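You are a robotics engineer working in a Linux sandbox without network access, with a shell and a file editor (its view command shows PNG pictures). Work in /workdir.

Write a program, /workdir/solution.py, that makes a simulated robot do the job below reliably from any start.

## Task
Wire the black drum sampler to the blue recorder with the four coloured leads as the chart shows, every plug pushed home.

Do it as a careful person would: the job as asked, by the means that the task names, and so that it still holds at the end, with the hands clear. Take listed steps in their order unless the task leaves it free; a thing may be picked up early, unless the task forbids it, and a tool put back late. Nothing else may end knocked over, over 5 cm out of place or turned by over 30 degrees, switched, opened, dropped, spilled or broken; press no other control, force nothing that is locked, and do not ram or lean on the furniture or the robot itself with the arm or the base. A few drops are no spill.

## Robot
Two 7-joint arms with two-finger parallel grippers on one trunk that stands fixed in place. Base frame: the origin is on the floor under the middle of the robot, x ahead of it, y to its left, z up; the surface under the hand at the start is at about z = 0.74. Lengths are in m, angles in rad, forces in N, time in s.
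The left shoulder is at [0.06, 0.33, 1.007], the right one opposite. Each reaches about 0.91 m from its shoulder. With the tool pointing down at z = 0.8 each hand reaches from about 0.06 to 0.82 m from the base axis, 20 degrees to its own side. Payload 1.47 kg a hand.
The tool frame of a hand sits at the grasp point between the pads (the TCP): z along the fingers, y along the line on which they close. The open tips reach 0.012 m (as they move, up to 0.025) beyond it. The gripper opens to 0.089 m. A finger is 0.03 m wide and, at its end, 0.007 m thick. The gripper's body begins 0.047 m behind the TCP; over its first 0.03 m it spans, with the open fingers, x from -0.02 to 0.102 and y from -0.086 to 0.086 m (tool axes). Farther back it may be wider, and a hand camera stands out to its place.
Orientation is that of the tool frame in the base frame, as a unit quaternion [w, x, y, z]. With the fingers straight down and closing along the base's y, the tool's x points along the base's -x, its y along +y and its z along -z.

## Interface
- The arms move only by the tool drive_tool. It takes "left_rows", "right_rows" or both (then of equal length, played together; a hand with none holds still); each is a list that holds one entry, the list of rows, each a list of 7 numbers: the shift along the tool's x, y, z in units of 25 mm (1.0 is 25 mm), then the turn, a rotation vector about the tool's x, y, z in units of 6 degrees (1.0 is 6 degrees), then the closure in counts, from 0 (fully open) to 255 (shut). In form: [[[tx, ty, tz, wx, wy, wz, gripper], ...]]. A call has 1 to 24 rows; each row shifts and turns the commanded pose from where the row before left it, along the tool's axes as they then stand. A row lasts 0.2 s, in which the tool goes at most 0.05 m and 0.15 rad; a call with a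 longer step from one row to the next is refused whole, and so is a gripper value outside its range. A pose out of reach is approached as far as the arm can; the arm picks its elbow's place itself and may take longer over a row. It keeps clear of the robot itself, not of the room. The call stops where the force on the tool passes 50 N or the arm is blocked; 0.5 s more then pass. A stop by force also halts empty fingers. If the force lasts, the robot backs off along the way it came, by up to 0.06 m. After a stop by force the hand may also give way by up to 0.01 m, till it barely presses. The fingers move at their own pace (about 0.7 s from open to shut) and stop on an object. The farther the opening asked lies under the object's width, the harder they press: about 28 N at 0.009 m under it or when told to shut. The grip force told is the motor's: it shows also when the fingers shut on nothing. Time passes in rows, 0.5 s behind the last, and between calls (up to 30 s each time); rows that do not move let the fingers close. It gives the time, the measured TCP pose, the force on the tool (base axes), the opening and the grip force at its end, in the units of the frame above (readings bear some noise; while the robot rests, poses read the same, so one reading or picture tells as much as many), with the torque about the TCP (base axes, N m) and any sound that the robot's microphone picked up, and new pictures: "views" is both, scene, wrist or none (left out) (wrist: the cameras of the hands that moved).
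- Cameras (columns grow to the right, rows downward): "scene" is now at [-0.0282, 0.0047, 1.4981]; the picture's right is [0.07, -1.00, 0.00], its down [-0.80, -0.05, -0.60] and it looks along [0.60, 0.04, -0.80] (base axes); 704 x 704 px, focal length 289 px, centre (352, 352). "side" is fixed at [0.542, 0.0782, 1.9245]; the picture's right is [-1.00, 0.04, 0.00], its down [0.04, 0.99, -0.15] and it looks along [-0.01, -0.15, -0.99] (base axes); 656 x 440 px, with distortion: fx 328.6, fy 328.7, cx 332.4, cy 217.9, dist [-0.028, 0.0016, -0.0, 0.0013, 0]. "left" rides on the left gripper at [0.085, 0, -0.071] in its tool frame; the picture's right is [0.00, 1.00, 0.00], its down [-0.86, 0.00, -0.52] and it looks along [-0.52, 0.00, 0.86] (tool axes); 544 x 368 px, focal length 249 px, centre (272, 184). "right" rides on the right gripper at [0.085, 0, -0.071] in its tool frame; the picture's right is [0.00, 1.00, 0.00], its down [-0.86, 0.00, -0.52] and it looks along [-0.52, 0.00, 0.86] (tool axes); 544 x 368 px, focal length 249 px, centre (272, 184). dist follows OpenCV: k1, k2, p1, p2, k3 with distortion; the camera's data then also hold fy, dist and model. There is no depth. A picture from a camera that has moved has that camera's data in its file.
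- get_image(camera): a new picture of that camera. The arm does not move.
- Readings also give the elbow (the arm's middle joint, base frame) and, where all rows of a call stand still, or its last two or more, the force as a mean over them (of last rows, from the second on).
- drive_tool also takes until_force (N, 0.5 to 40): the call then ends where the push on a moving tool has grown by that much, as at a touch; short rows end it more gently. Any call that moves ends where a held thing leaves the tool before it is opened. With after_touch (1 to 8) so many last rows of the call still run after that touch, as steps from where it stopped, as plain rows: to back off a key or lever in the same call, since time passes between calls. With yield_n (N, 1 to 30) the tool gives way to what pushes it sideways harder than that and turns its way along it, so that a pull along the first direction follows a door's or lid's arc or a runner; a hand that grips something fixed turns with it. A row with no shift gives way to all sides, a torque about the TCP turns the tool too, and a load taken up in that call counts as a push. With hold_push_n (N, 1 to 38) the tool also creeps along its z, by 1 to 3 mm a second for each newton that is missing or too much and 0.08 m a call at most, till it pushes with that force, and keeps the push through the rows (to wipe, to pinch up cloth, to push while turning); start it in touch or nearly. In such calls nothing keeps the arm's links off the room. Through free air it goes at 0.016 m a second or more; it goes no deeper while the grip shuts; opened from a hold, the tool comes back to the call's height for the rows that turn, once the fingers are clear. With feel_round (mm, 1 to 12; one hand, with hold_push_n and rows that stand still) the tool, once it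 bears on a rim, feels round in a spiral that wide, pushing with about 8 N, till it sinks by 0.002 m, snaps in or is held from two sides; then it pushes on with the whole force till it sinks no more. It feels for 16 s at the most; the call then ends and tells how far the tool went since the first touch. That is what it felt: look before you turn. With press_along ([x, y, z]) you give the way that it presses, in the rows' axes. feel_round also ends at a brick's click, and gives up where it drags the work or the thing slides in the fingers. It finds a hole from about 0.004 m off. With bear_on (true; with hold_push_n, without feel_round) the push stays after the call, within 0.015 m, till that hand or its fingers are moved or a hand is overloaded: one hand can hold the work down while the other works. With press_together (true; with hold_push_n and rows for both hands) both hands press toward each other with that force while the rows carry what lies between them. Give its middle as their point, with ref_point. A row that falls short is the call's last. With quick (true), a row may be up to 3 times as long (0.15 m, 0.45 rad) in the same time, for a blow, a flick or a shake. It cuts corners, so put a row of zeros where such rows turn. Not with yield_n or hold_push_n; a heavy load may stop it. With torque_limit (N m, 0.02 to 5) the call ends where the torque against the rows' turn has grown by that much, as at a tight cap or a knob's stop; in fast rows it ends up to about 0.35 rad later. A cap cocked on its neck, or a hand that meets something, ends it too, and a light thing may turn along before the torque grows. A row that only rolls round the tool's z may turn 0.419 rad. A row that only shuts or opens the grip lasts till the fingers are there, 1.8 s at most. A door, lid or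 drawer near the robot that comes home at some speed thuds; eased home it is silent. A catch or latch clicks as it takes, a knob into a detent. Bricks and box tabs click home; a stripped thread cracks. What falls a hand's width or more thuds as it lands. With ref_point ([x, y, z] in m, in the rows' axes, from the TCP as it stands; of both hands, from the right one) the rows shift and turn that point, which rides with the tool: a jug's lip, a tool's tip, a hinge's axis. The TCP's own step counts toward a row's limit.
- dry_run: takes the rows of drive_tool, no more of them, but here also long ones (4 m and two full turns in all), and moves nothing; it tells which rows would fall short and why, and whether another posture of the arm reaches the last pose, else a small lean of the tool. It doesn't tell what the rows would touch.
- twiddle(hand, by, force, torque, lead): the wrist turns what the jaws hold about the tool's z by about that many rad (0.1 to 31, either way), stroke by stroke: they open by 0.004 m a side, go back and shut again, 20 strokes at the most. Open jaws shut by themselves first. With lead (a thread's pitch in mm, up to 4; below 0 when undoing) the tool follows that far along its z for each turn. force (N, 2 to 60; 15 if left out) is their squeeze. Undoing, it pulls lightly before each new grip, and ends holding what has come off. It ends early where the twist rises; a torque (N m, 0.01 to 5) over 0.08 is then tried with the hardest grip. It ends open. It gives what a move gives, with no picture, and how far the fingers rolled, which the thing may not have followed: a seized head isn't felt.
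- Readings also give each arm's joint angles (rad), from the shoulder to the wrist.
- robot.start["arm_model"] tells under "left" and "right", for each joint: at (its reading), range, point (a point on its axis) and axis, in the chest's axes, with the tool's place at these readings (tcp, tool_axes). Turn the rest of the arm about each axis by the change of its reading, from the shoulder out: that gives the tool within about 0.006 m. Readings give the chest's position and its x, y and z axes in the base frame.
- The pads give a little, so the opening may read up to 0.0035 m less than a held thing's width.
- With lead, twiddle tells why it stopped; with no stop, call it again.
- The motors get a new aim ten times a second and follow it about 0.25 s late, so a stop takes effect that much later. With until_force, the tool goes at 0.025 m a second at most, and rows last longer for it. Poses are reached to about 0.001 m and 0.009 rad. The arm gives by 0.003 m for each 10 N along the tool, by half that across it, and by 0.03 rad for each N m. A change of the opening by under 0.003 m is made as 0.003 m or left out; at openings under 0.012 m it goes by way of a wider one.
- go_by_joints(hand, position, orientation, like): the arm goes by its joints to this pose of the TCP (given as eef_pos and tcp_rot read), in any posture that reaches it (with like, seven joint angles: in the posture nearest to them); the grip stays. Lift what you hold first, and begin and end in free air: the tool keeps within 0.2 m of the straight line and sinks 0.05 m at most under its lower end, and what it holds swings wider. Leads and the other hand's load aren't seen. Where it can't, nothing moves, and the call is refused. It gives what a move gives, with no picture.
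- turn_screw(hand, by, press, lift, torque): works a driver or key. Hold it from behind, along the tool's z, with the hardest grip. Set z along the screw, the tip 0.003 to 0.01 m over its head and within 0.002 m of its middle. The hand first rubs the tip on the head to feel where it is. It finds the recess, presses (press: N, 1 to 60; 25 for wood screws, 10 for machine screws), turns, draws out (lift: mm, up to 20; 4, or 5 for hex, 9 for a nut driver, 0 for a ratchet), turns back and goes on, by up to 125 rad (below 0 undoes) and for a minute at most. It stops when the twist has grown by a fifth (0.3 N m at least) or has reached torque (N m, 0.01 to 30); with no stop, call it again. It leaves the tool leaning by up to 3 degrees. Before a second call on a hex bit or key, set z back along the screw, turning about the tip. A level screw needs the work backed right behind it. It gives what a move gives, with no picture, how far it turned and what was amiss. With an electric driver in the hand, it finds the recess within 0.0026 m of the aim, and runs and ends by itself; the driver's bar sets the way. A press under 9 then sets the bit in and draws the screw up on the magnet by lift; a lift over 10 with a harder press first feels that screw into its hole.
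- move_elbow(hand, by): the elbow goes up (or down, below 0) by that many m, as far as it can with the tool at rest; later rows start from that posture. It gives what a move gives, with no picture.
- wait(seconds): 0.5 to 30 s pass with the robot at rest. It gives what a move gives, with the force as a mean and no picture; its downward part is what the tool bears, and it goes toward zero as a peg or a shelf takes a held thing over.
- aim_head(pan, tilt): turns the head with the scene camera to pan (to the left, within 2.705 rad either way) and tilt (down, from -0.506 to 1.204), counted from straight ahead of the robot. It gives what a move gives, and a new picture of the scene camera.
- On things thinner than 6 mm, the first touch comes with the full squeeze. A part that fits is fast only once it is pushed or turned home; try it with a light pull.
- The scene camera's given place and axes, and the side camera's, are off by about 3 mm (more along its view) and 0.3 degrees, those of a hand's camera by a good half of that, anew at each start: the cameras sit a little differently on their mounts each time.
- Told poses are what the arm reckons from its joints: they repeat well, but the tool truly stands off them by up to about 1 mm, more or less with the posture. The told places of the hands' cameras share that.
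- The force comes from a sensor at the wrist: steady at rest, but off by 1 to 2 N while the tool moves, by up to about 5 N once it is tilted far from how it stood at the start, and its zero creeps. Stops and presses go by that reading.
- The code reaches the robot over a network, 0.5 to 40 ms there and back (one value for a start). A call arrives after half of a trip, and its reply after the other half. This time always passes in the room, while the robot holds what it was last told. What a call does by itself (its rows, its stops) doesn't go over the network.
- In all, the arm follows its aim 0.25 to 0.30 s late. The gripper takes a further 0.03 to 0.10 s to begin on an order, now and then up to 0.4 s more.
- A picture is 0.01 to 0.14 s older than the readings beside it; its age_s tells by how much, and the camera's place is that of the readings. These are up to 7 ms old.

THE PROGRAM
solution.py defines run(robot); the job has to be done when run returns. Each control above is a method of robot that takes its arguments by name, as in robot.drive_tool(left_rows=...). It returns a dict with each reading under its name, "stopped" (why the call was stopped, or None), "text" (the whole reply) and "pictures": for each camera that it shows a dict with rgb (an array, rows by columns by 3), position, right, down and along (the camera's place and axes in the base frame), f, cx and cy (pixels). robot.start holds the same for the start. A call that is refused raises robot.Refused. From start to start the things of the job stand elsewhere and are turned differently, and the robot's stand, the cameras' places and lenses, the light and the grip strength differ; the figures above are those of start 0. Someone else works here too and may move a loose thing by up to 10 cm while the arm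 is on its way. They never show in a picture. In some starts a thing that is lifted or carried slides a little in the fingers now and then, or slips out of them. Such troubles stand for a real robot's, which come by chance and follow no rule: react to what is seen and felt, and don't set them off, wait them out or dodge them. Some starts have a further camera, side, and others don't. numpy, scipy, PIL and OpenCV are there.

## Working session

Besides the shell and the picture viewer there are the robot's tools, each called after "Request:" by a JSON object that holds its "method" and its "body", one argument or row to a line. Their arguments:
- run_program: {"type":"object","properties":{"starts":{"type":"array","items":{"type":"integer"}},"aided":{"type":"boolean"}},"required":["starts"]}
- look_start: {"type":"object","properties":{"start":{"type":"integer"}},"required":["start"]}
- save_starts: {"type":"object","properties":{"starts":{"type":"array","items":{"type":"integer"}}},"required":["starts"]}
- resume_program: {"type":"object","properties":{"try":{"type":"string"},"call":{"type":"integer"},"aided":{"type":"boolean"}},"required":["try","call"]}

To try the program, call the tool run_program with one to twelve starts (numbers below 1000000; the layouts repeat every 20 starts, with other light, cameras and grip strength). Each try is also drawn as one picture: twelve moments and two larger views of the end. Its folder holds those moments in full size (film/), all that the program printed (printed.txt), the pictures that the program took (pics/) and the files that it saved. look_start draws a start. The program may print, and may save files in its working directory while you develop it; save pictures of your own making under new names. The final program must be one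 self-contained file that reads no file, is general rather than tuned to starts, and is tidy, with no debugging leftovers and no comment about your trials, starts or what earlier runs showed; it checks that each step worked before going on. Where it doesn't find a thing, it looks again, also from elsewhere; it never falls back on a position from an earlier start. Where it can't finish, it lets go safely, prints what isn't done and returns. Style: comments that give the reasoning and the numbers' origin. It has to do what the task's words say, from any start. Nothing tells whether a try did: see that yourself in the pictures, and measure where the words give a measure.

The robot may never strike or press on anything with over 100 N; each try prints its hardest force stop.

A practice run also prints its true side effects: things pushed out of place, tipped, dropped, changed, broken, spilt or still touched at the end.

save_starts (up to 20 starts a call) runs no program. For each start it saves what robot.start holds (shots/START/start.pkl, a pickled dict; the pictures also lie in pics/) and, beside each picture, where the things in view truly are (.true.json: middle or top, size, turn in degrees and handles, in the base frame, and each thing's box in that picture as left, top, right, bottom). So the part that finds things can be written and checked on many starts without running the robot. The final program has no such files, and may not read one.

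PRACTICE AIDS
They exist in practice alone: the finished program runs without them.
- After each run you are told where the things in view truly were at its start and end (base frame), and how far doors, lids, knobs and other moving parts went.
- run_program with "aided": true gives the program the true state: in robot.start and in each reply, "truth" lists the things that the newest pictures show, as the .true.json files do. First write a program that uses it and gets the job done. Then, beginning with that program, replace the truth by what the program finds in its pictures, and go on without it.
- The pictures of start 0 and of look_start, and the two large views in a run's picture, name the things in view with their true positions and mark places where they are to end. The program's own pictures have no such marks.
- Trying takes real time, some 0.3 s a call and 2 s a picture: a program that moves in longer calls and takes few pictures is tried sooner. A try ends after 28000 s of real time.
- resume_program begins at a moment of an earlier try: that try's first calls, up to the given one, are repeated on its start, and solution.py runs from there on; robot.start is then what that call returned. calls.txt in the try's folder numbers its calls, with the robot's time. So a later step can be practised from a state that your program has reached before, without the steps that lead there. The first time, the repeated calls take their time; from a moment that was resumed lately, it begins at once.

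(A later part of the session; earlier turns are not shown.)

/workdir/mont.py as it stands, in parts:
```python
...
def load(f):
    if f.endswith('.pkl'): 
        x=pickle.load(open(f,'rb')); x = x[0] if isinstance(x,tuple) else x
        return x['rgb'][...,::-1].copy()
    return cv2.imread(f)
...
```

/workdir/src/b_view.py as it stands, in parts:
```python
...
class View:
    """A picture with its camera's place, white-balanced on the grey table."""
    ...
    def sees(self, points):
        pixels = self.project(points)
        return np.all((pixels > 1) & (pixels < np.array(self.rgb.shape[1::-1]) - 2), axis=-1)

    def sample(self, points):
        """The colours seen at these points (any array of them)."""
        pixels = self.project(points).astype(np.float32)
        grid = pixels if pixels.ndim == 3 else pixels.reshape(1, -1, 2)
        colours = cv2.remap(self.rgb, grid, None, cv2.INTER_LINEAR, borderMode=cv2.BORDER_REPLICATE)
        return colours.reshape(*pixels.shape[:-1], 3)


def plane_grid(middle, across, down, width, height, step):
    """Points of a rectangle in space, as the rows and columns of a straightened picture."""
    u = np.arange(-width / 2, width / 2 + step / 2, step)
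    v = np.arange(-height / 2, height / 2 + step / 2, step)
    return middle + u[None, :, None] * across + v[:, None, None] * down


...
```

```bash
cd /workdir && ls && ls runs | tail -30 && cat src/a_head.py src/b_view.py src/c_boxes.py
```

```text
base.py
geo.py
mont.py
pics
runs
shots
solution.py
src
start0
sv
t_boxes.py
tmp
002_start0
003_start0
004_start0
005_start0
006_start0
006_start1
006_start10
006_start11
006_start2
006_start3
006_start4
006_start5
006_start6
006_start7
006_start8
006_start9
007_start12
007_start13
007_start14
007_start15
007_start16
007_start17
007_start18
007_start19
"""Wires the drum sampler to the recorder with four leads, as the chart on the table shows.

The head camera finds the recorder; the hand cameras then measure the jacks and read the chart.
Each plug is found on the table, gripped by its barrel, measured in the fingers, pushed into its
jack until it stands against the panel, and checked.  A plug that can't be gripped where it lies
is first drawn into the open by its cord.  Lengths are in m, angles in rad, forces in N.
"""
import itertools

import cv2
import numpy as np
from scipy import ndimage
from scipy.optimize import least_squares, linear_sum_assignment, minimize
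from scipy.spatial.transform import Rotation

# ---------------------------------------------------------------------------------------------
# Sizes of the things.  The table's height is the task's; the rest was measured in the hand
# cameras' pictures and by touch.
TABLE_Z = 0.74
JACK_Z = TABLE_Z + 0.045        # the jacks' axes
JACK_PITCH = 0.040
RING_R, HOLE_R = 0.0085, 0.004  # the bright ring round a jack, and the dark disc in it
BOX_WIDTH, BOX_DEPTH, BOX_TOP = 0.170, 0.092, TABLE_Z + 0.082
BOX_SPACING = 0.21              # middle to middle; only used to aim the first look
CHART_WIDTH, CHART_HEIGHT, CHART_LEAN = 0.42, 0.265, 0.26

# A plug, along its axis from the tail where the cord leaves it: black strain relief, coloured
# barrel, metal pin.
RELIEF_END, BARREL_END, PLUG_LENGTH = 0.013, 0.047, 0.076
BARREL_R, PIN_R, CORD_R = 0.007, 0.0032, 0.002
CORD_LENGTH = 0.42
PLUG_Z = TABLE_Z + BARREL_R     # axis of a plug that lies on the table
COLOURS = ("red", "yellow", "green", "white")

X, Y, Z = np.eye(3)


def heading(yaw):
    """The level unit vector at this angle from the base's x."""
    return np.array([np.cos(yaw), np.sin(yaw), 0.0])


def wrap(angle):
    return (angle + np.pi) % (2 * np.pi) - np.pi


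def ramp(value, low, high):
    """0 at low and beyond, 1 at high and beyond, a straight line between."""
    return np.clip((value - low) / (high - low), 0.0, 1.0)


# ---------------------------------------------------------------------------------------------
# Pictures

class View:
    """A picture with its camera's place, white-balanced on the grey table."""

    def __init__(self, picture):
        self.position = np.array(picture["position"], float)
        self.axes = np.array([picture[k] for k in ("right", "down", "along")], float)
        self.f = picture["f"]
        self.centre = np.array([picture["cx"], picture["cy"]]) - 0.5
        self.rgb = picture["rgb"].astype(np.float32)
        self.rgb /= self._cast()

    def _cast(self):
        """The commonest tint among the well-lit pixels: that of the table, walls and chart."""
        pixels = cv2.blur(self.rgb, (5, 5))[::4, ::4].reshape(-1, 3) + 1
        pixels = pixels[(pixels[:, 1] > 0.7 * np.median(pixels[:, 1])) & (pixels.max(1) < 250)]
        if len(pixels) == 0:
            return np.ones(3, np.float32)
        tint = np.log(pixels / pixels[:, 1:2])
        middle = np.zeros(3)
        for reach in (0.45, 0.25, 0.15):
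            near = np.linalg.norm(tint - middle, axis=1) < reach
            if near.any():
                middle = np.median(tint[near], axis=0)
        return np.exp(middle).astype(np.float32)

    def project(self, points):
        local = (np.asarray(points) - self.position) @ self.axes.T
        return self.centre + self.f * local[..., :2] / np.maximum(local[..., 2:], 1e-3)

    def on_level(self, pixels, z):
        """Where the rays of these pixels meet the level plane at z."""
        flat = (np.asarray(pixels, float) - self.centre) / self.f
        rays = flat @ self.axes[:2] + self.axes[2]
        return self.position + rays * (z - self.position[2]) / rays[..., 2:]

    def sees(self, points):
        pixels = self.project(points)
        return np.all((pixels > 1) & (pixels < np.array(self.rgb.shape[1::-1]) - 2), axis=-1)

    def sample(self, points):
        """The colours seen at these points (any array of them)."""
        pixels = self.project(points).astype(np.float32)
        grid = pixels if pixels.ndim == 3 else pixels.reshape(1, -1, 2)
        colours = cv2.remap(self.rgb, grid, None, cv2.INTER_LINEAR, borderMode=cv2.BORDER_REPLICATE)
        return colours.reshape(*pixels.shape[:-1], 3)


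def plane_grid(middle, across, down, width, height, step):
    """Points of a rectangle in space, as the rows and columns of a straightened picture."""
    u = np.arange(-width / 2, width / 2 + step / 2, step)
    v = np.arange(-height / 2, height / 2 + step / 2, step)
    return middle + u[None, :, None] * across + v[:, None, None] * down


def tints(rgb):
    """How red, yellow, green and blue each colour is: about 0 for grey, 0.3 to 0.7 for a lead."""
    red, green, blue = np.moveaxis(rgb, -1, 0) / (rgb.max(-1) + 12.0)
    return {"red": red - green - np.abs(green - blue),
            "yellow": green - blue - 1.5 * np.maximum(np.abs(red - green - 0.15) - 0.12, 0.0),
            "green": green - np.maximum(red, blue),
            "blue": blue - red}


# ---------------------------------------------------------------------------------------------
# The two boxes and the chart

class Panel:
    """A box's front with its row of four jacks, numbered from the left."""

    def __init__(self, x, y, z, yaw):
        self.middle = np.array([x, y, z])
        self.yaw = yaw
        self.inward = heading(yaw)
        self.left = heading(yaw + np.pi / 2)

    def jack(self, index):
        return self.middle + (1.5 - index) * JACK_PITCH * self.left

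    def jacks(self):
        return np.array([self.jack(i) for i in range(4)])


def find_recorder(view):
    """The middle of the recorder's front, to a few cm, from its blue; None if it isn't seen."""
    step = 0.003
    grid = plane_grid(np.array([0.62, 0.0, JACK_Z]), -Y, -X, 1.3, 0.7, step)
    blue = ((tints(view.sample(grid))["blue"] > 0.27) & view.sees(grid)).astype(np.uint8)
    # Closing joins what lettering and glare cut apart.
    blue = cv2.morphologyEx(blue, cv2.MORPH_OPEN, np.ones((2, 2)))
    blue = cv2.morphologyEx(blue, cv2.MORPH_CLOSE, np.ones((7, 7)))
    _, _, stats, _ = cv2.connectedComponentsWithStats(blue)
    for column, row, width, height, area in sorted(stats[1:].tolist(), key=lambda s: -s[4]):
        if 0.7 < width * step / BOX_WIDTH < 1.5 and area * step ** 2 > 0.004:
            # The blob's near edge is the box's foot, which lies lower than the plane of the grid.
            foot = view.project(grid[row + height - 1, column + width // 2])
            return view.on_level(foot, TABLE_Z) + (JACK_Z - TABLE_Z) * Z
    return None


def ring_match(grey, step):
    """Correlation of a straightened picture of a panel with a jack's ring, at every pixel."""
    half = int(round(1.3 * RING_R / step))
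    radius = np.hypot(*np.mgrid[-half:half + 1, -half:half + 1]) * step
    ring = ramp(radius, HOLE_R - 0.001, HOLE_R + 0.001) * ramp(radius, RING_R + 0.001, RING_R - 0.001)
    match = cv2.matchTemplate(grey.astype(np.float32), ring.astype(np.float32), cv2.TM_CCOEFF_NORMED)
    return np.pad(match, half, constant_values=-1)


def peak_point(score, grid, row, column):
    """The point in space of a peak of the score, between the pixels (top of a parabola)."""
    point = grid[row, column].copy()
    for dr, dc in ((1, 0), (0, 1)):
        before, here, after = (score[row + k * dr, column + k * dc] for k in (-1, 0, 1))
        shift = 0.5 * (before - after) / min(before - 2 * here + after, -1e-6)
        point += np.clip(shift, -1, 1) * (grid[row + dr, column + dc] - grid[row, column])
    return point


def find_jack_rows(view, about):
    """The pixels of each whole row of four jacks near this point, by the box's name."""
    step = 0.0005
    grid = plane_grid(about, -Y, -Z, 0.56, 0.11, step)
    score = ring_match(view.sample(grid).mean(-1), step)
    peaks = (score == ndimage.maximum_filter(score, 21)) & (score > 0.55) & view.sees(grid)
    pixels = np.array([view.project(peak_point(score, grid, r, c)) for r, c in zip(*np.nonzero(peaks))])
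    quality = score[peaks]
    if len(pixels) < 4:
        return {}
    # At the jacks' height, a true row is straight and has the jacks' pitch; letters don't.
    points = view.on_level(pixels, JACK_Z)
    rows = {}
    for first, last in itertools.permutations(range(len(points)), 2):
        span = points[first] - points[last]
        if abs(np.linalg.norm(span) - 3 * JACK_PITCH) > 0.005 or span[1] < 2.6 * JACK_PITCH:
            continue
        expected = points[first] - np.outer(np.arange(4) / 3, span)
        distance = np.linalg.norm(expected[:, None] - points[None], axis=-1)
        if distance.min(1).max() > 0.004:
            continue
        members = distance.argmin(1)
        paint = np.median(view.sample((expected[1:] + expected[:-1]) / 2), axis=0)
        name = "recorder" if tints(paint)["blue"] > 0.27 else "sampler"
        if name not in rows or quality[members].mean() > rows[name][0]:
            rows[name] = quality[members].mean(), pixels[members]
    return {name: row[1] for name, row in rows.items()}


def fit_panel(sightings):
    """The panel that explains these (view, four pixels) pairs best."""
    def misfit(pose):
        jacks = Panel(*pose).jacks()
        errors = [(view.project(jacks) - pixels).ravel() for view, pixels in sightings]
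        # The known height steadies the depth: 2 mm (the camera's error) counts as half a pixel.
        return np.append(np.concatenate(errors), (pose[2] - JACK_Z) / 0.004)

    view, pixels = sightings[0]
    start = np.append(view.on_level(pixels, JACK_Z).mean(0), 0.0)
    return Panel(*least_squares(misfit, start, x_scale=[0.001, 0.001, 0.001, 0.01]).x)


def glyph(ink):
    """The writing in a patch of ink strengths, cut out and stretched to one size; or None."""
    labels, count = ndimage.label(ink > 0.45 * np.percentile(ink, 98))
    sizes = np.bincount(labels.ravel())
    sizes[0] = 0
    if count == 0:
        return None
    rows, columns = np.nonzero(sizes[labels] > 0.12 * sizes.max())
    cut = ink[rows.min():rows.max() + 1, columns.min():columns.max() + 1].astype(np.float32)
    cut = cv2.GaussianBlur(cv2.resize(cut, (64, 24), interpolation=cv2.INTER_AREA), (0, 0), 1.5)
    cut -= cut.mean()
    return cut / (np.linalg.norm(cut) + 1e-9)


def panel_labels(view, panel):
    """The white writing over each of the four jacks."""
    labels = []
    for jack in panel.jacks():
        grid = plane_grid(jack + 0.0205 * Z, -panel.left, -Z, JACK_PITCH - 0.001, 0.019, 0.0004)
        grey = view.sample(grid).mean(-1)
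        labels.append(glyph(grey - np.percentile(grey, 25)))
    return labels


def match_writing(on_chart, on_panel):
    """For each text of the chart the jack with the same text; None unless that is clear."""
    if any(g is None for g in on_chart + on_panel):
        return None
    likeness = np.array([[np.sum(a * b) for b in on_panel] for a in on_chart])
    totals = sorted((likeness[range(4), order].sum(), order) for order in itertools.permutations(range(4)))
    (second, _), (best, order) = totals[-2:]
    return order if best > 1.4 and best - second > 0.2 else None


def read_chart(view, about, labels):
    """Reads the chart that stands near this point.

    Each row has the name of a sampler jack, a bar in a lead's colour and the number of a
    recorder jack.  Names and numbers are told by their likeness to the writing on the panels.
    Returns ({colour: {box: jack index}}, middle of the bars), or None.
    """
    step = 0.001
    up = Z * np.cos(CHART_LEAN) + X * np.sin(CHART_LEAN)
    grid = plane_grid(about, -Y, -up, 0.76, 0.36, step)
    rgb = view.sample(grid)
    tint = tints(rgb)
    bars = {}
    for colour in COLOURS[:3]:
        _, _, stats, _ = cv2.connectedComponentsWithStats((tint[colour] > 0.2).astype(np.uint8))
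        fitting = [s for s in stats[1:] if 0.13 < s[2] * step < 0.3 and s[3] * step < 0.05]
        if not fitting:
            return None
        column, row, width, height, _ = max(fitting, key=lambda s: s[4])
        bars[colour] = column, column + width, row + height / 2
    left, right, _ = np.median(list(bars.values()), axis=0)
    length = right - left
    grey = rgb.mean(-1).astype(np.float32)
    ink = 1 - grey / (cv2.morphologyEx(grey, cv2.MORPH_CLOSE, np.ones((21, 21))) + 1)

    def strip(row, pitch, start, end):
        """The ink of a row between two places that are counted in bar lengths from the bar's left."""
        return ink[max(int(row - 0.48 * pitch), 0):int(row + 0.48 * pitch),
                   max(int(left + start * length), 0):int(left + end * length)]

    # The white bar is only outlined.  It is the row that fills a gap between the coloured ones,
    # or else the neighbouring row that has a number.
    levels = sorted(bar[2] for bar in bars.values())
    pitch = np.diff(levels).min()
    free = [row for row in (levels[0] - pitch, levels[0] + pitch, levels[1] + pitch, levels[2] + pitch)
            if np.abs(row - np.array(levels)).min() > 0.5 * pitch and pitch < row < len(ink) - pitch]
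    if not free:
        return None
    rows = {colour: bar[2] for colour, bar in bars.items()}
    rows["white"] = max(free, key=lambda row: (strip(row, pitch, 1.05, 1.3) > 0.3).any(1).sum())
    names = match_writing([glyph(strip(rows[c], 0.8 * pitch, -0.62, -0.03)) for c in COLOURS], labels["sampler"])
    numbers = match_writing([glyph(strip(rows[c], pitch, 1.05, 1.27)) for c in COLOURS], labels["recorder"])
    if names is None or numbers is None:
        return None
    wiring = {c: {"sampler": names[i], "recorder": numbers[i]} for i, c in enumerate(COLOURS)}
    return wiring, grid[int(np.mean(list(rows.values()))), int(left + length / 2)]
```

```bash
cd /workdir && cat base.py geo.py mont.py solution.py t_boxes.py
```

```text
import numpy as np, cv2, pickle
from scipy.spatial.transform import Rotation as Rot

def quat_R(q):
    return Rot.from_quat([q[1], q[2], q[3], q[0]]).as_matrix()
DOWN = np.diag([-1.0, 1.0, -1.0])
def tool_R(yaw=0.0, pitch=0.0):
    # pitch>0: fingers lean forward
    return Rot.from_euler('z', yaw).as_matrix() @ Rot.from_euler('y', -pitch).as_matrix() @ DOWN

class Rig:
    def __init__(s, robot):
        s.r = robot; s.last = robot.start; s.grip = {'left': 0, 'right': 0}; s.n = 0
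    def pose(s, h):
        return np.array(s.last[h + '_eef_pos']), quat_R(s.last[h + '_tcp_rot'])
    def rows(s, h, way, grip, step=0.04, turn=0.12):
        p, R = s.pose(h); out = []
        for q, S in way:
            q = np.array(q, float)
            rv = Rot.from_matrix(R.T @ S).as_rotvec()
            n = max(1, int(np.ceil(max(np.linalg.norm(q - p) / step, np.linalg.norm(rv) / turn))))
            d = (q - p) / n; dR = Rot.from_rotvec(rv / n).as_matrix()
            for i in range(n):
                out.append([*(R.T @ d / 0.025), *(np.degrees(rv / n) / 6), grip]); R = R @ dR
            p = q
        return [[float(v) for v in r] for r in out]
    def move(s, h, p, R=None, grip=None, step=0.04, turn=0.12, views='none', **kw):
        if grip is not None: s.grip[h] = grip
        if R is None: R = s.pose(h)[1]
        rows = s.rows(h, [(p, R)], s.grip[h], step, turn)
        while rows:
            part, rows = rows[:24], rows[24:]
            s.last = s.r.drive_tool(**{h + '_rows': [part]}, views=views if not rows else 'none', **kw)
            if s.last['stopped']: print('stopped', s.last['stopped']); break
        return s.last
    def save(s, name, pic):
        pickle.dump((pic, {k: v for k, v in s.last.items() if k != 'pictures'}), open(name + '.pkl', 'wb'))
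    def shot(s, cam, name):
        r = s.r.get_image(camera=cam)
        s.save(name, r['pictures'][cam]); return r
import numpy as np, pickle, cv2
def L(f):
    x=pickle.load(open(f,'rb')); return x[0] if isinstance(x,tuple) else x
def ray(p,u,v):
    d=p['right']*(u-p['cx'])/p['f']+p['down']*(v-p['cy'])/p['f']+p['along']; return d/np.linalg.norm(d)
def proj(p,X):
    d=np.asarray(X)-p['position']; z=d@p['along']
    return np.stack([p['cx']+p['f']*(d@p['right'])/z,p['cy']+p['f']*(d@p['down'])/z],-1)
def tri(obs):
    A=np.zeros((3,3));b=np.zeros(3)
    for p,u,v in obs:
        d=ray(p,u,v);M=np.eye(3)-np.outer(d,d);A+=M;b+=M@p['position']
    X=np.linalg.solve(A,b); return X,[np.round(proj(p,X)-(u,v),1) for p,u,v in obs]
def ortho(p,o,ex,ey,w,h,res):
    xs=np.arange(w)*res; ys=np.arange(h)*res
    P=np.asarray(o)+xs[None,:,None]*np.asarray(ex)+ys[:,None,None]*np.asarray(ey)
    uv=proj(p,P).astype(np.float32)
    return cv2.remap(p['rgb'],uv[...,0]-.5,uv[...,1]-.5,cv2.INTER_CUBIC)
import sys, pickle, numpy as np, cv2
def load(f):
    if f.endswith('.pkl'): 
        x=pickle.load(open(f,'rb')); x = x[0] if isinstance(x,tuple) else x
        return x['rgb'][...,::-1].copy()
    return cv2.imread(f)
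out=sys.argv[1]; cols=int(sys.argv[2]); sc=float(sys.argv[3]); ims=[]
for f in sys.argv[4:]:
    im=load(f)
    if im.shape[:2]==(368,544): im=im[::-1,::-1].copy()
    im=cv2.resize(im,None,fx=sc,fy=sc,interpolation=cv2.INTER_CUBIC if sc>1 else cv2.INTER_AREA)
    cv2.putText(im,f.split('/')[-1][:-4],(5,18),0,.6,(0,255,255),2); ims.append(im)
H=max(i.shape[0] for i in ims); W=max(i.shape[1] for i in ims)
ims=[cv2.copyMakeBorder(i,0,H-i.shape[0],0,W-i.shape[1],0) for i in ims]
while len(ims)%cols: ims.append(ims[0]*0)
cv2.imwrite(out,np.vstack([np.hstack(ims[i:i+cols]) for i in range(0,len(ims),cols)]))
import numpy as np, cv2, pickle
from scipy.spatial.transform import Rotation as Rot

def quat_R(q):
    return Rot.from_quat([q[1], q[2], q[3], q[0]]).as_matrix()
DOWN = np.diag([-1.0, 1.0, -1.0])
def tool_R(yaw=0.0, pitch=0.0):
    # pitch>0: fingers lean forward
    return Rot.from_euler('z', yaw).as_matrix() @ Rot.from_euler('y', -pitch).as_matrix() @ DOWN

class Rig:
    def __init__(s, robot):
        s.r = robot; s.last = robot.start; s.grip = {'left': 0, 'right': 0}; s.n = 0
    def pose(s, h):
        return np.array(s.last[h + '_eef_pos']), quat_R(s.last[h + '_tcp_rot'])
    def rows(s, h, way, grip, step=0.04, turn=0.12):
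        p, R = s.pose(h); out = []
        for q, S in way:
            q = np.array(q, float)
            rv = Rot.from_matrix(R.T @ S).as_rotvec()
            n = max(1, int(np.ceil(max(np.linalg.norm(q - p) / step, np.linalg.norm(rv) / turn))))
            d = (q - p) / n; dR = Rot.from_rotvec(rv / n).as_matrix()
            for i in range(n):
                out.append([*(R.T @ d / 0.025), *(np.degrees(rv / n) / 6), grip]); R = R @ dR
            p = q
        return [[float(v) for v in r] for r in out]
    def move(s, h, p, R=None, grip=None, step=0.04, turn=0.12, views='none', **kw):
        if grip is not None: s.grip[h] = grip
        if R is None: R = s.pose(h)[1]
        rows = s.rows(h, [(p, R)], s.grip[h], step, turn)
        while rows:
            part, rows = rows[:24], rows[24:]
            s.last = s.r.drive_tool(**{h + '_rows': [part]}, views=views if not rows else 'none', **kw)
            if s.last['stopped']: print('stopped', s.last['stopped']); break
        return s.last
    def save(s, name, pic):
        pickle.dump((pic, {k: v for k, v in s.last.items() if k != 'pictures'}), open(name + '.pkl', 'wb'))
    def shot(s, cam, name):
        r = s.r.get_image(camera=cam)
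        s.save(name, r['pictures'][cam]); return r

def proj(p,X):
    d=np.asarray(X)-p['position']; z=d@p['along']
    return np.stack([p['cx']+p['f']*(d@p['right'])/z,p['cy']+p['f']*(d@p['down'])/z],-1)
def ortho(p,o,ex,ey,w,h,res):
    xs=np.arange(w)*res; ys=np.arange(h)*res
    P=np.asarray(o)+xs[None,:,None]*np.asarray(ex)+ys[:,None,None]*np.asarray(ey)
    uv=proj(p,P).astype(np.float32)
    return cv2.remap(p['rgb'],uv[...,0]-.5,uv[...,1]-.5,cv2.INTER_CUBIC)
def run(robot):
    g = Rig(robot); np.set_printoptions(precision=4, suppress=True); data = {}
    def shot(cam, name):
        r = robot.get_image(camera=cam); data[name] = dict(pic=r['pictures'][cam], truth=r['truth'], pose=g.pose(cam) if cam != 'scene' else None)
        if 'out of reach' in g.last['text']: print(name, 'out of reach')
    def park(h):
        s = 1 if h == 'left' else -1
        q = Rot.from_matrix(tool_R(s * 1.3)).as_quat()
        g.last = robot.go_by_joints(hand=h, position=[0.34, s * 0.60, 1.08], orientation=[q[3], q[0], q[1], q[2]], like=[-0.75, -0.26, 0, 1.93, 0, 1.47, -2.5])
        print(h, g.last[h + '_joint angles'], g.last['time_s'])
    park('left'); park('right')
    r = g.last = robot.aim_head(pan=0.0, tilt=0.85); p = r['pictures']['scene']; data['head'] = dict(pic=p, truth=r['truth'])
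    im=ortho(p,[0.95,0.6,0.79],[0,-1,0],[-1,0,0],400,217,0.003).astype(np.float32)
    w=np.median(im[60:160,100:300].reshape(-1,3),0)
    c=im/w; blue=(c[...,2]-c[...,0])/(c[...,2]+c[...,0]+.2)
    m=cv2.morphologyEx((blue>.17).astype(np.uint8),cv2.MORPH_OPEN,np.ones((5,5)))
    n,l,st,ce=cv2.connectedComponentsWithStats(m); k=1+np.argmax(st[1:,4])
    fx = 0.95 - (st[k][1] + st[k][3]) * .003 + 0.04; y0 = 0.6 - ce[k][0] * .003 + 0.105; print('coarse', fx, y0)
    for h, s in (('left', 1), ('right', -1)):
        g.move(h, [fx - 0.12, y0 + s * 0.33, 0.98], tool_R(s * 0.45, -0.15)); shot(h, h + '_near')
        g.move(h, [fx + 0.02, y0 + s * 0.33, 0.98], tool_R(s * 0.35, 0.0)); shot(h, h + '_far')
        if h == 'left':
            g.move(h, [fx - 0.10, y0 + 0.105, 1.08], tool_R(0, 0.75)); shot(h, 'chart')
        g.move(h, [fx - 0.09, y0 + s * 0.07, 0.90], tool_R(0, 0.35)); shot(h, h + '_j1')
        g.move(h, [fx - 0.09, y0 - s * 0.07, 0.90], tool_R(0, 0.35)); shot(h, h + '_j2')
        if h == 'left':
            g.move(h, [fx - 0.12, y0 + s * 0.2, 1.02], tool_R(0.3, 0)); park(h)
    pickle.dump(data, open('survey.pkl', 'wb'))
import pickle, glob
exec(''.join(open(f).read() for f in sorted(glob.glob('src/[abc]_*.py'))))
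np.set_printoptions(precision=4, suppress=True)
_mw=match_writing
def match_writing(a,b):
    if any(g is None for g in a+b): print('none',end=' '); return None
    l=np.array([[np.sum(x*y) for y in b] for x in a]); t=sorted(l[range(4),o].sum() for o in itertools.permutations(range(4)))
    print('(%.2f %.2f)'%(t[-1],t[-1]-t[-2]),end=' '); G.append(np.hstack(a+b)); return _mw(a,b)
G=[]; out={}
for s in range(20):
    d=pickle.load(open(f'sv/{s}.pkl','rb'))
    c=find_recorder(View(d['head']['pic'])); print(s,c[:2].round(3),end=' ')
    about=c+0.105*Y; P={}; labels={}
    for h in ('right','left'):
        S={'sampler':[],'recorder':[]}
        for k in ('_j1','_j2'):
            v=View(d[h+k]['pic'])
            for n,px in find_jack_rows(v,about).items(): S[n].append((v,px))
        for n in S:
            if not S[n]: print(h,n,'MISSING'); continue
            P[n]=fit_panel(S[n]); print(len(S[n]),(P[n].middle*1000).round(1),'%.1f'%np.degrees(P[n].yaw),end=' ')
            v=min((v for v,_ in S[n]),key=lambda v:abs(v.position[1]-P[n].middle[1])); labels[n]=panel_labels(v,P[n])
    out[s]={n:[*P[n].middle,P[n].yaw] for n in P}
    r=read_chart(View(d['chart']['pic']),P['sampler'].middle+[0.17,0,0.12],labels)
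    tr=[t['centre'] for k in d for t in d[k]['truth'] if t['name']=='wiring chart']
    print(r and ([(v['sampler'],v['recorder']) for v in r[0].values()]==[(0,2),(1,0),(2,3),(3,1)], (r[1]-tr[0]).round(3)), (tr[0]-P['sampler'].middle).round(3)[:2])
pickle.dump(out,open('sv/panels.pkl','wb'))
G=np.vstack(G); cv2.imwrite('tmp/m.png',np.clip(G*2500+80,0,255))
```

```bash
cd /workdir && python3 mont.py tmp/m.png 3 1.0 runs/004_start0/{b,c,d,e,f,i3,i7,k}.pkl && python3 - <<'E'
import pickle
d=pickle.load(open('sv/0.pkl','rb'))
for t in d['left_near']['truth']: print(t)
E
```

```text
{'name': 'red lead', 'centre': [0.407, 0.349, 0.743], 'corners': [[0.319, 0.33, 0.741], [0.355, 0.285, 0.742], [0.515, 0.377, 0.747], [0.488, 0.426, 0.747]], 'top_z': 0.747}
{'name': 'red plug', 'centre': [0.52, 0.443, 0.747], 'size': [0.014, 0.014, 0.076], 'yaw': -61.0, 'tilt': 90, 'foot_top_z': [0.74, 0.754]}
{'name': 'red plug', 'centre': [0.547, 0.395, 0.747], 'size': [0.014, 0.014, 0.076], 'yaw': -61.0, 'tilt': 90, 'foot_top_z': [0.74, 0.754]}
{'name': 'yellow lead', 'centre': [0.619, -0.226, 0.743], 'corners': [[0.532, -0.245, 0.742], [0.705, -0.275, 0.747], [0.738, -0.23, 0.747], [0.543, -0.189, 0.742]], 'top_z': 0.747}
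{'name': 'yellow plug', 'centre': [0.767, -0.251, 0.747], 'size': [0.014, 0.014, 0.076], 'yaw': -125.0, 'tilt': 90, 'foot_top_z': [0.74, 0.754]}
{'name': 'yellow plug', 'centre': [0.735, -0.296, 0.747], 'size': [0.014, 0.014, 0.076], 'yaw': -125.0, 'tilt': 90, 'foot_top_z': [0.74, 0.754]}
{'name': 'green lead', 'centre': [0.478, 0.213, 0.743], 'corners': [[0.39, 0.207, 0.742], [0.409, 0.163, 0.742], [0.59, 0.224, 0.747], [0.571, 0.277, 0.747]], 'top_z': 0.747}
{'name': 'green plug', 'centre': [0.604, 0.289, 0.747], 'size': [0.014, 0.014, 0.076], 'yaw': -70.0, 'tilt': 90, 'foot_top_z': [0.74, 0.754]}
{'name': 'green plug', 'centre': [0.624, 0.237, 0.747], 'size': [0.014, 0.014, 0.076], 'yaw': -70.0, 'tilt': 90, 'foot_top_z': [0.74, 0.754]}
{'name': 'white lead', 'centre': [0.573, -0.373, 0.743], 'corners': [[0.488, -0.373, 0.742], [0.67, -0.43, 0.747], [0.685, -0.376, 0.747], [0.498, -0.326, 0.742]], 'top_z': 0.747}
{'name': 'white plug', 'centre': [0.72, -0.386, 0.747], 'size': [0.014, 0.014, 0.076], 'yaw': -106.0, 'tilt': 90, 'foot_top_z': [0.74, 0.754]}
{'name': 'white plug', 'centre': [0.705, -0.44, 0.747], 'size': [0.014, 0.014, 0.076], 'yaw': -106.0, 'tilt': 90, 'foot_top_z': [0.74, 0.754]}
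{'name': 'black pickup', 'centre': [0.466, -0.66, 0.755], 'size': [0.038, 0.07, 0.03], 'yaw': -90.0, 'tilt': 0, 'foot_top_z': [0.74, 0.77]}
{'name': 'gold pickup', 'centre': [0.466, -0.75, 0.755], 'size': [0.038, 0.07, 0.03], 'yaw': -90.0, 'tilt': 0, 'foot_top_z': [0.74, 0.77]}
{'name': 'pickup ring', 'centre': [0.576, -0.66, 0.744], 'size': [0.05, 0.09, 0.008], 'yaw': -90.0, 'tilt': 0, 'foot_top_z': [0.74, 0.748]}
{'name': 'wiring chart', 'centre': [0.822, 0.107, 0.873], 'size': [0.42, 0.193, 0.265], 'yaw': -92.0, 'tilt': 0, 'foot_top_z': [0.74, 1.005]}
```

View /workdir/tmp/m.png

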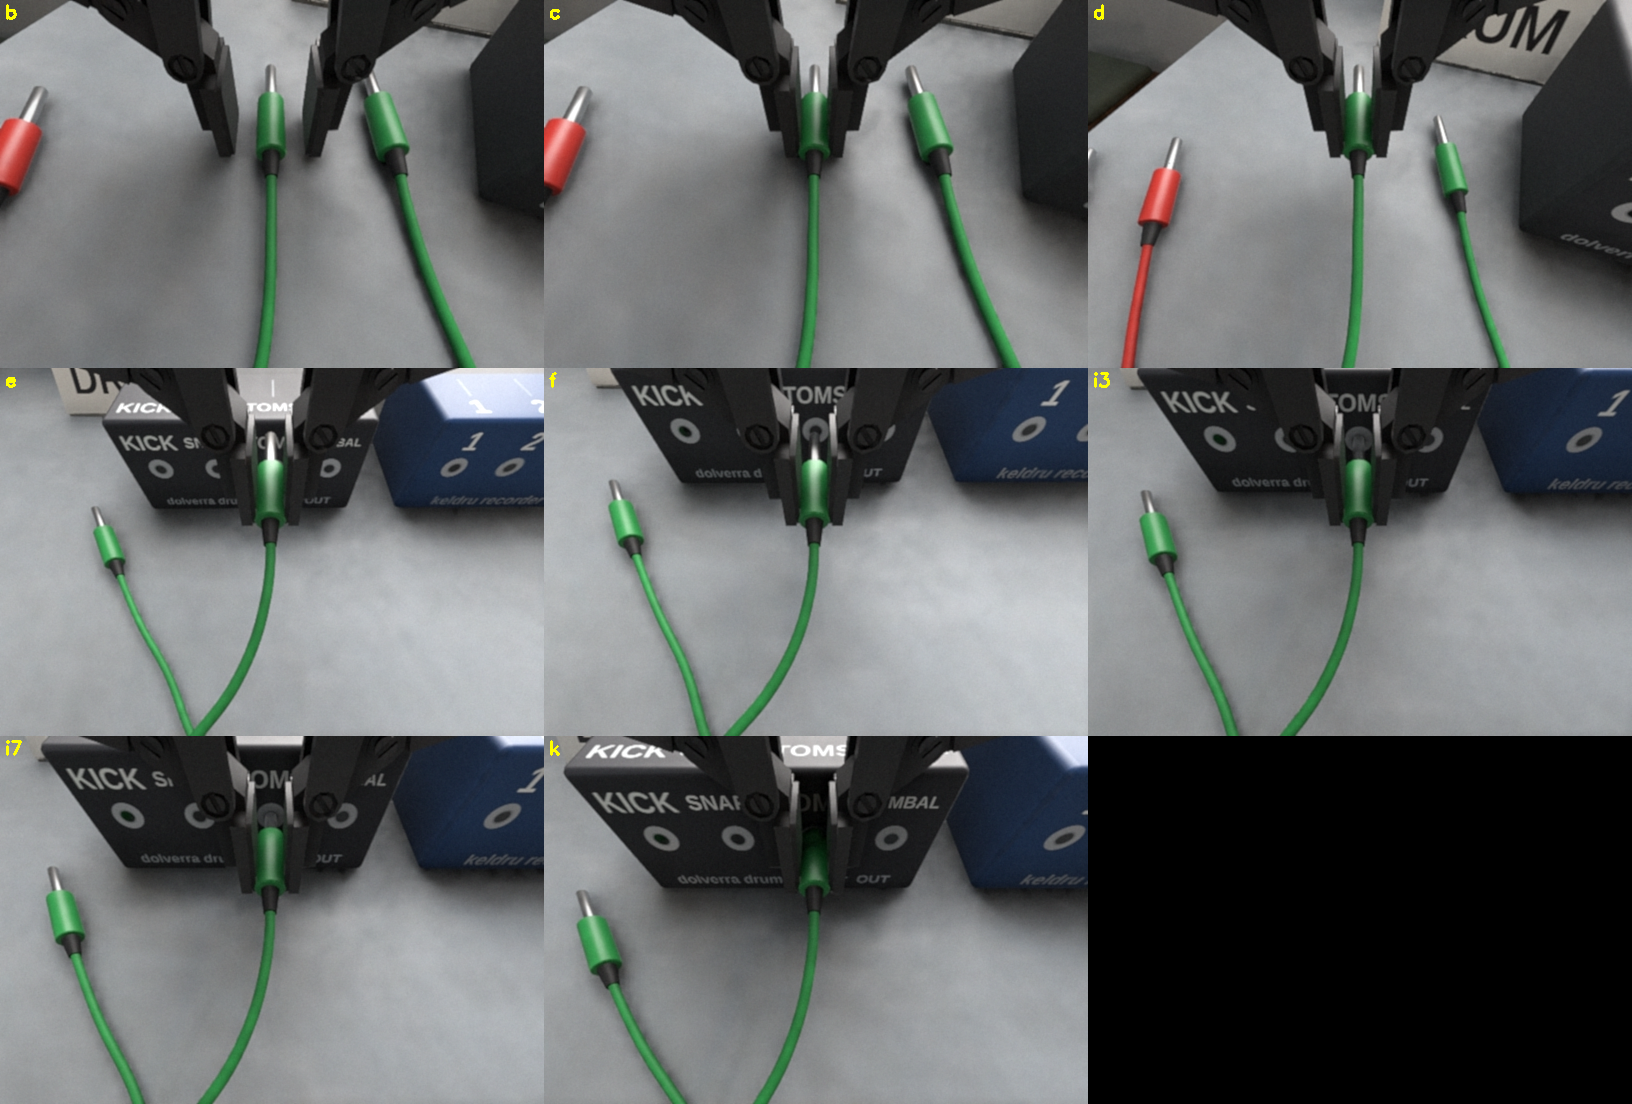

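```bash
cd /workdir && cat > t_ortho.py <<'E'
import pickle, glob, sys
exec(''.join(open(f).read() for f in sorted(glob.glob('src/[abc]_*.py'))))
P=pickle.load(open('sv/panels.pkl','rb'))
rows=[]
for s in map(int,sys.argv[1:]):
    d=pickle.load(open(f'sv/{s}.pkl','rb')); fx=P[s]['sampler'][0]; y0=P[s]['sampler'][1]-0.105
    ims=[]
    for k in ('left_near','left_far','right_near','right_far'):
        v=View(d[k]['pic']); sg=1 if k[0]=='l' else -1
        g=plane_grid(np.array([fx-0.02,y0+sg*0.31,PLUG_Z]),-Y,-X,0.46,0.56,0.001)
        im=v.sample(g)*v.sees(g)[...,None]
        ims.append(np.clip(im,0,255).astype(np.uint8)[...,::-1])
    rows.append(np.hstack(ims))
cv2.imwrite('tmp/m.png',np.vstack(rows))
E
python3 t_ortho.py 10 12 13
```

```text
(no output)
```

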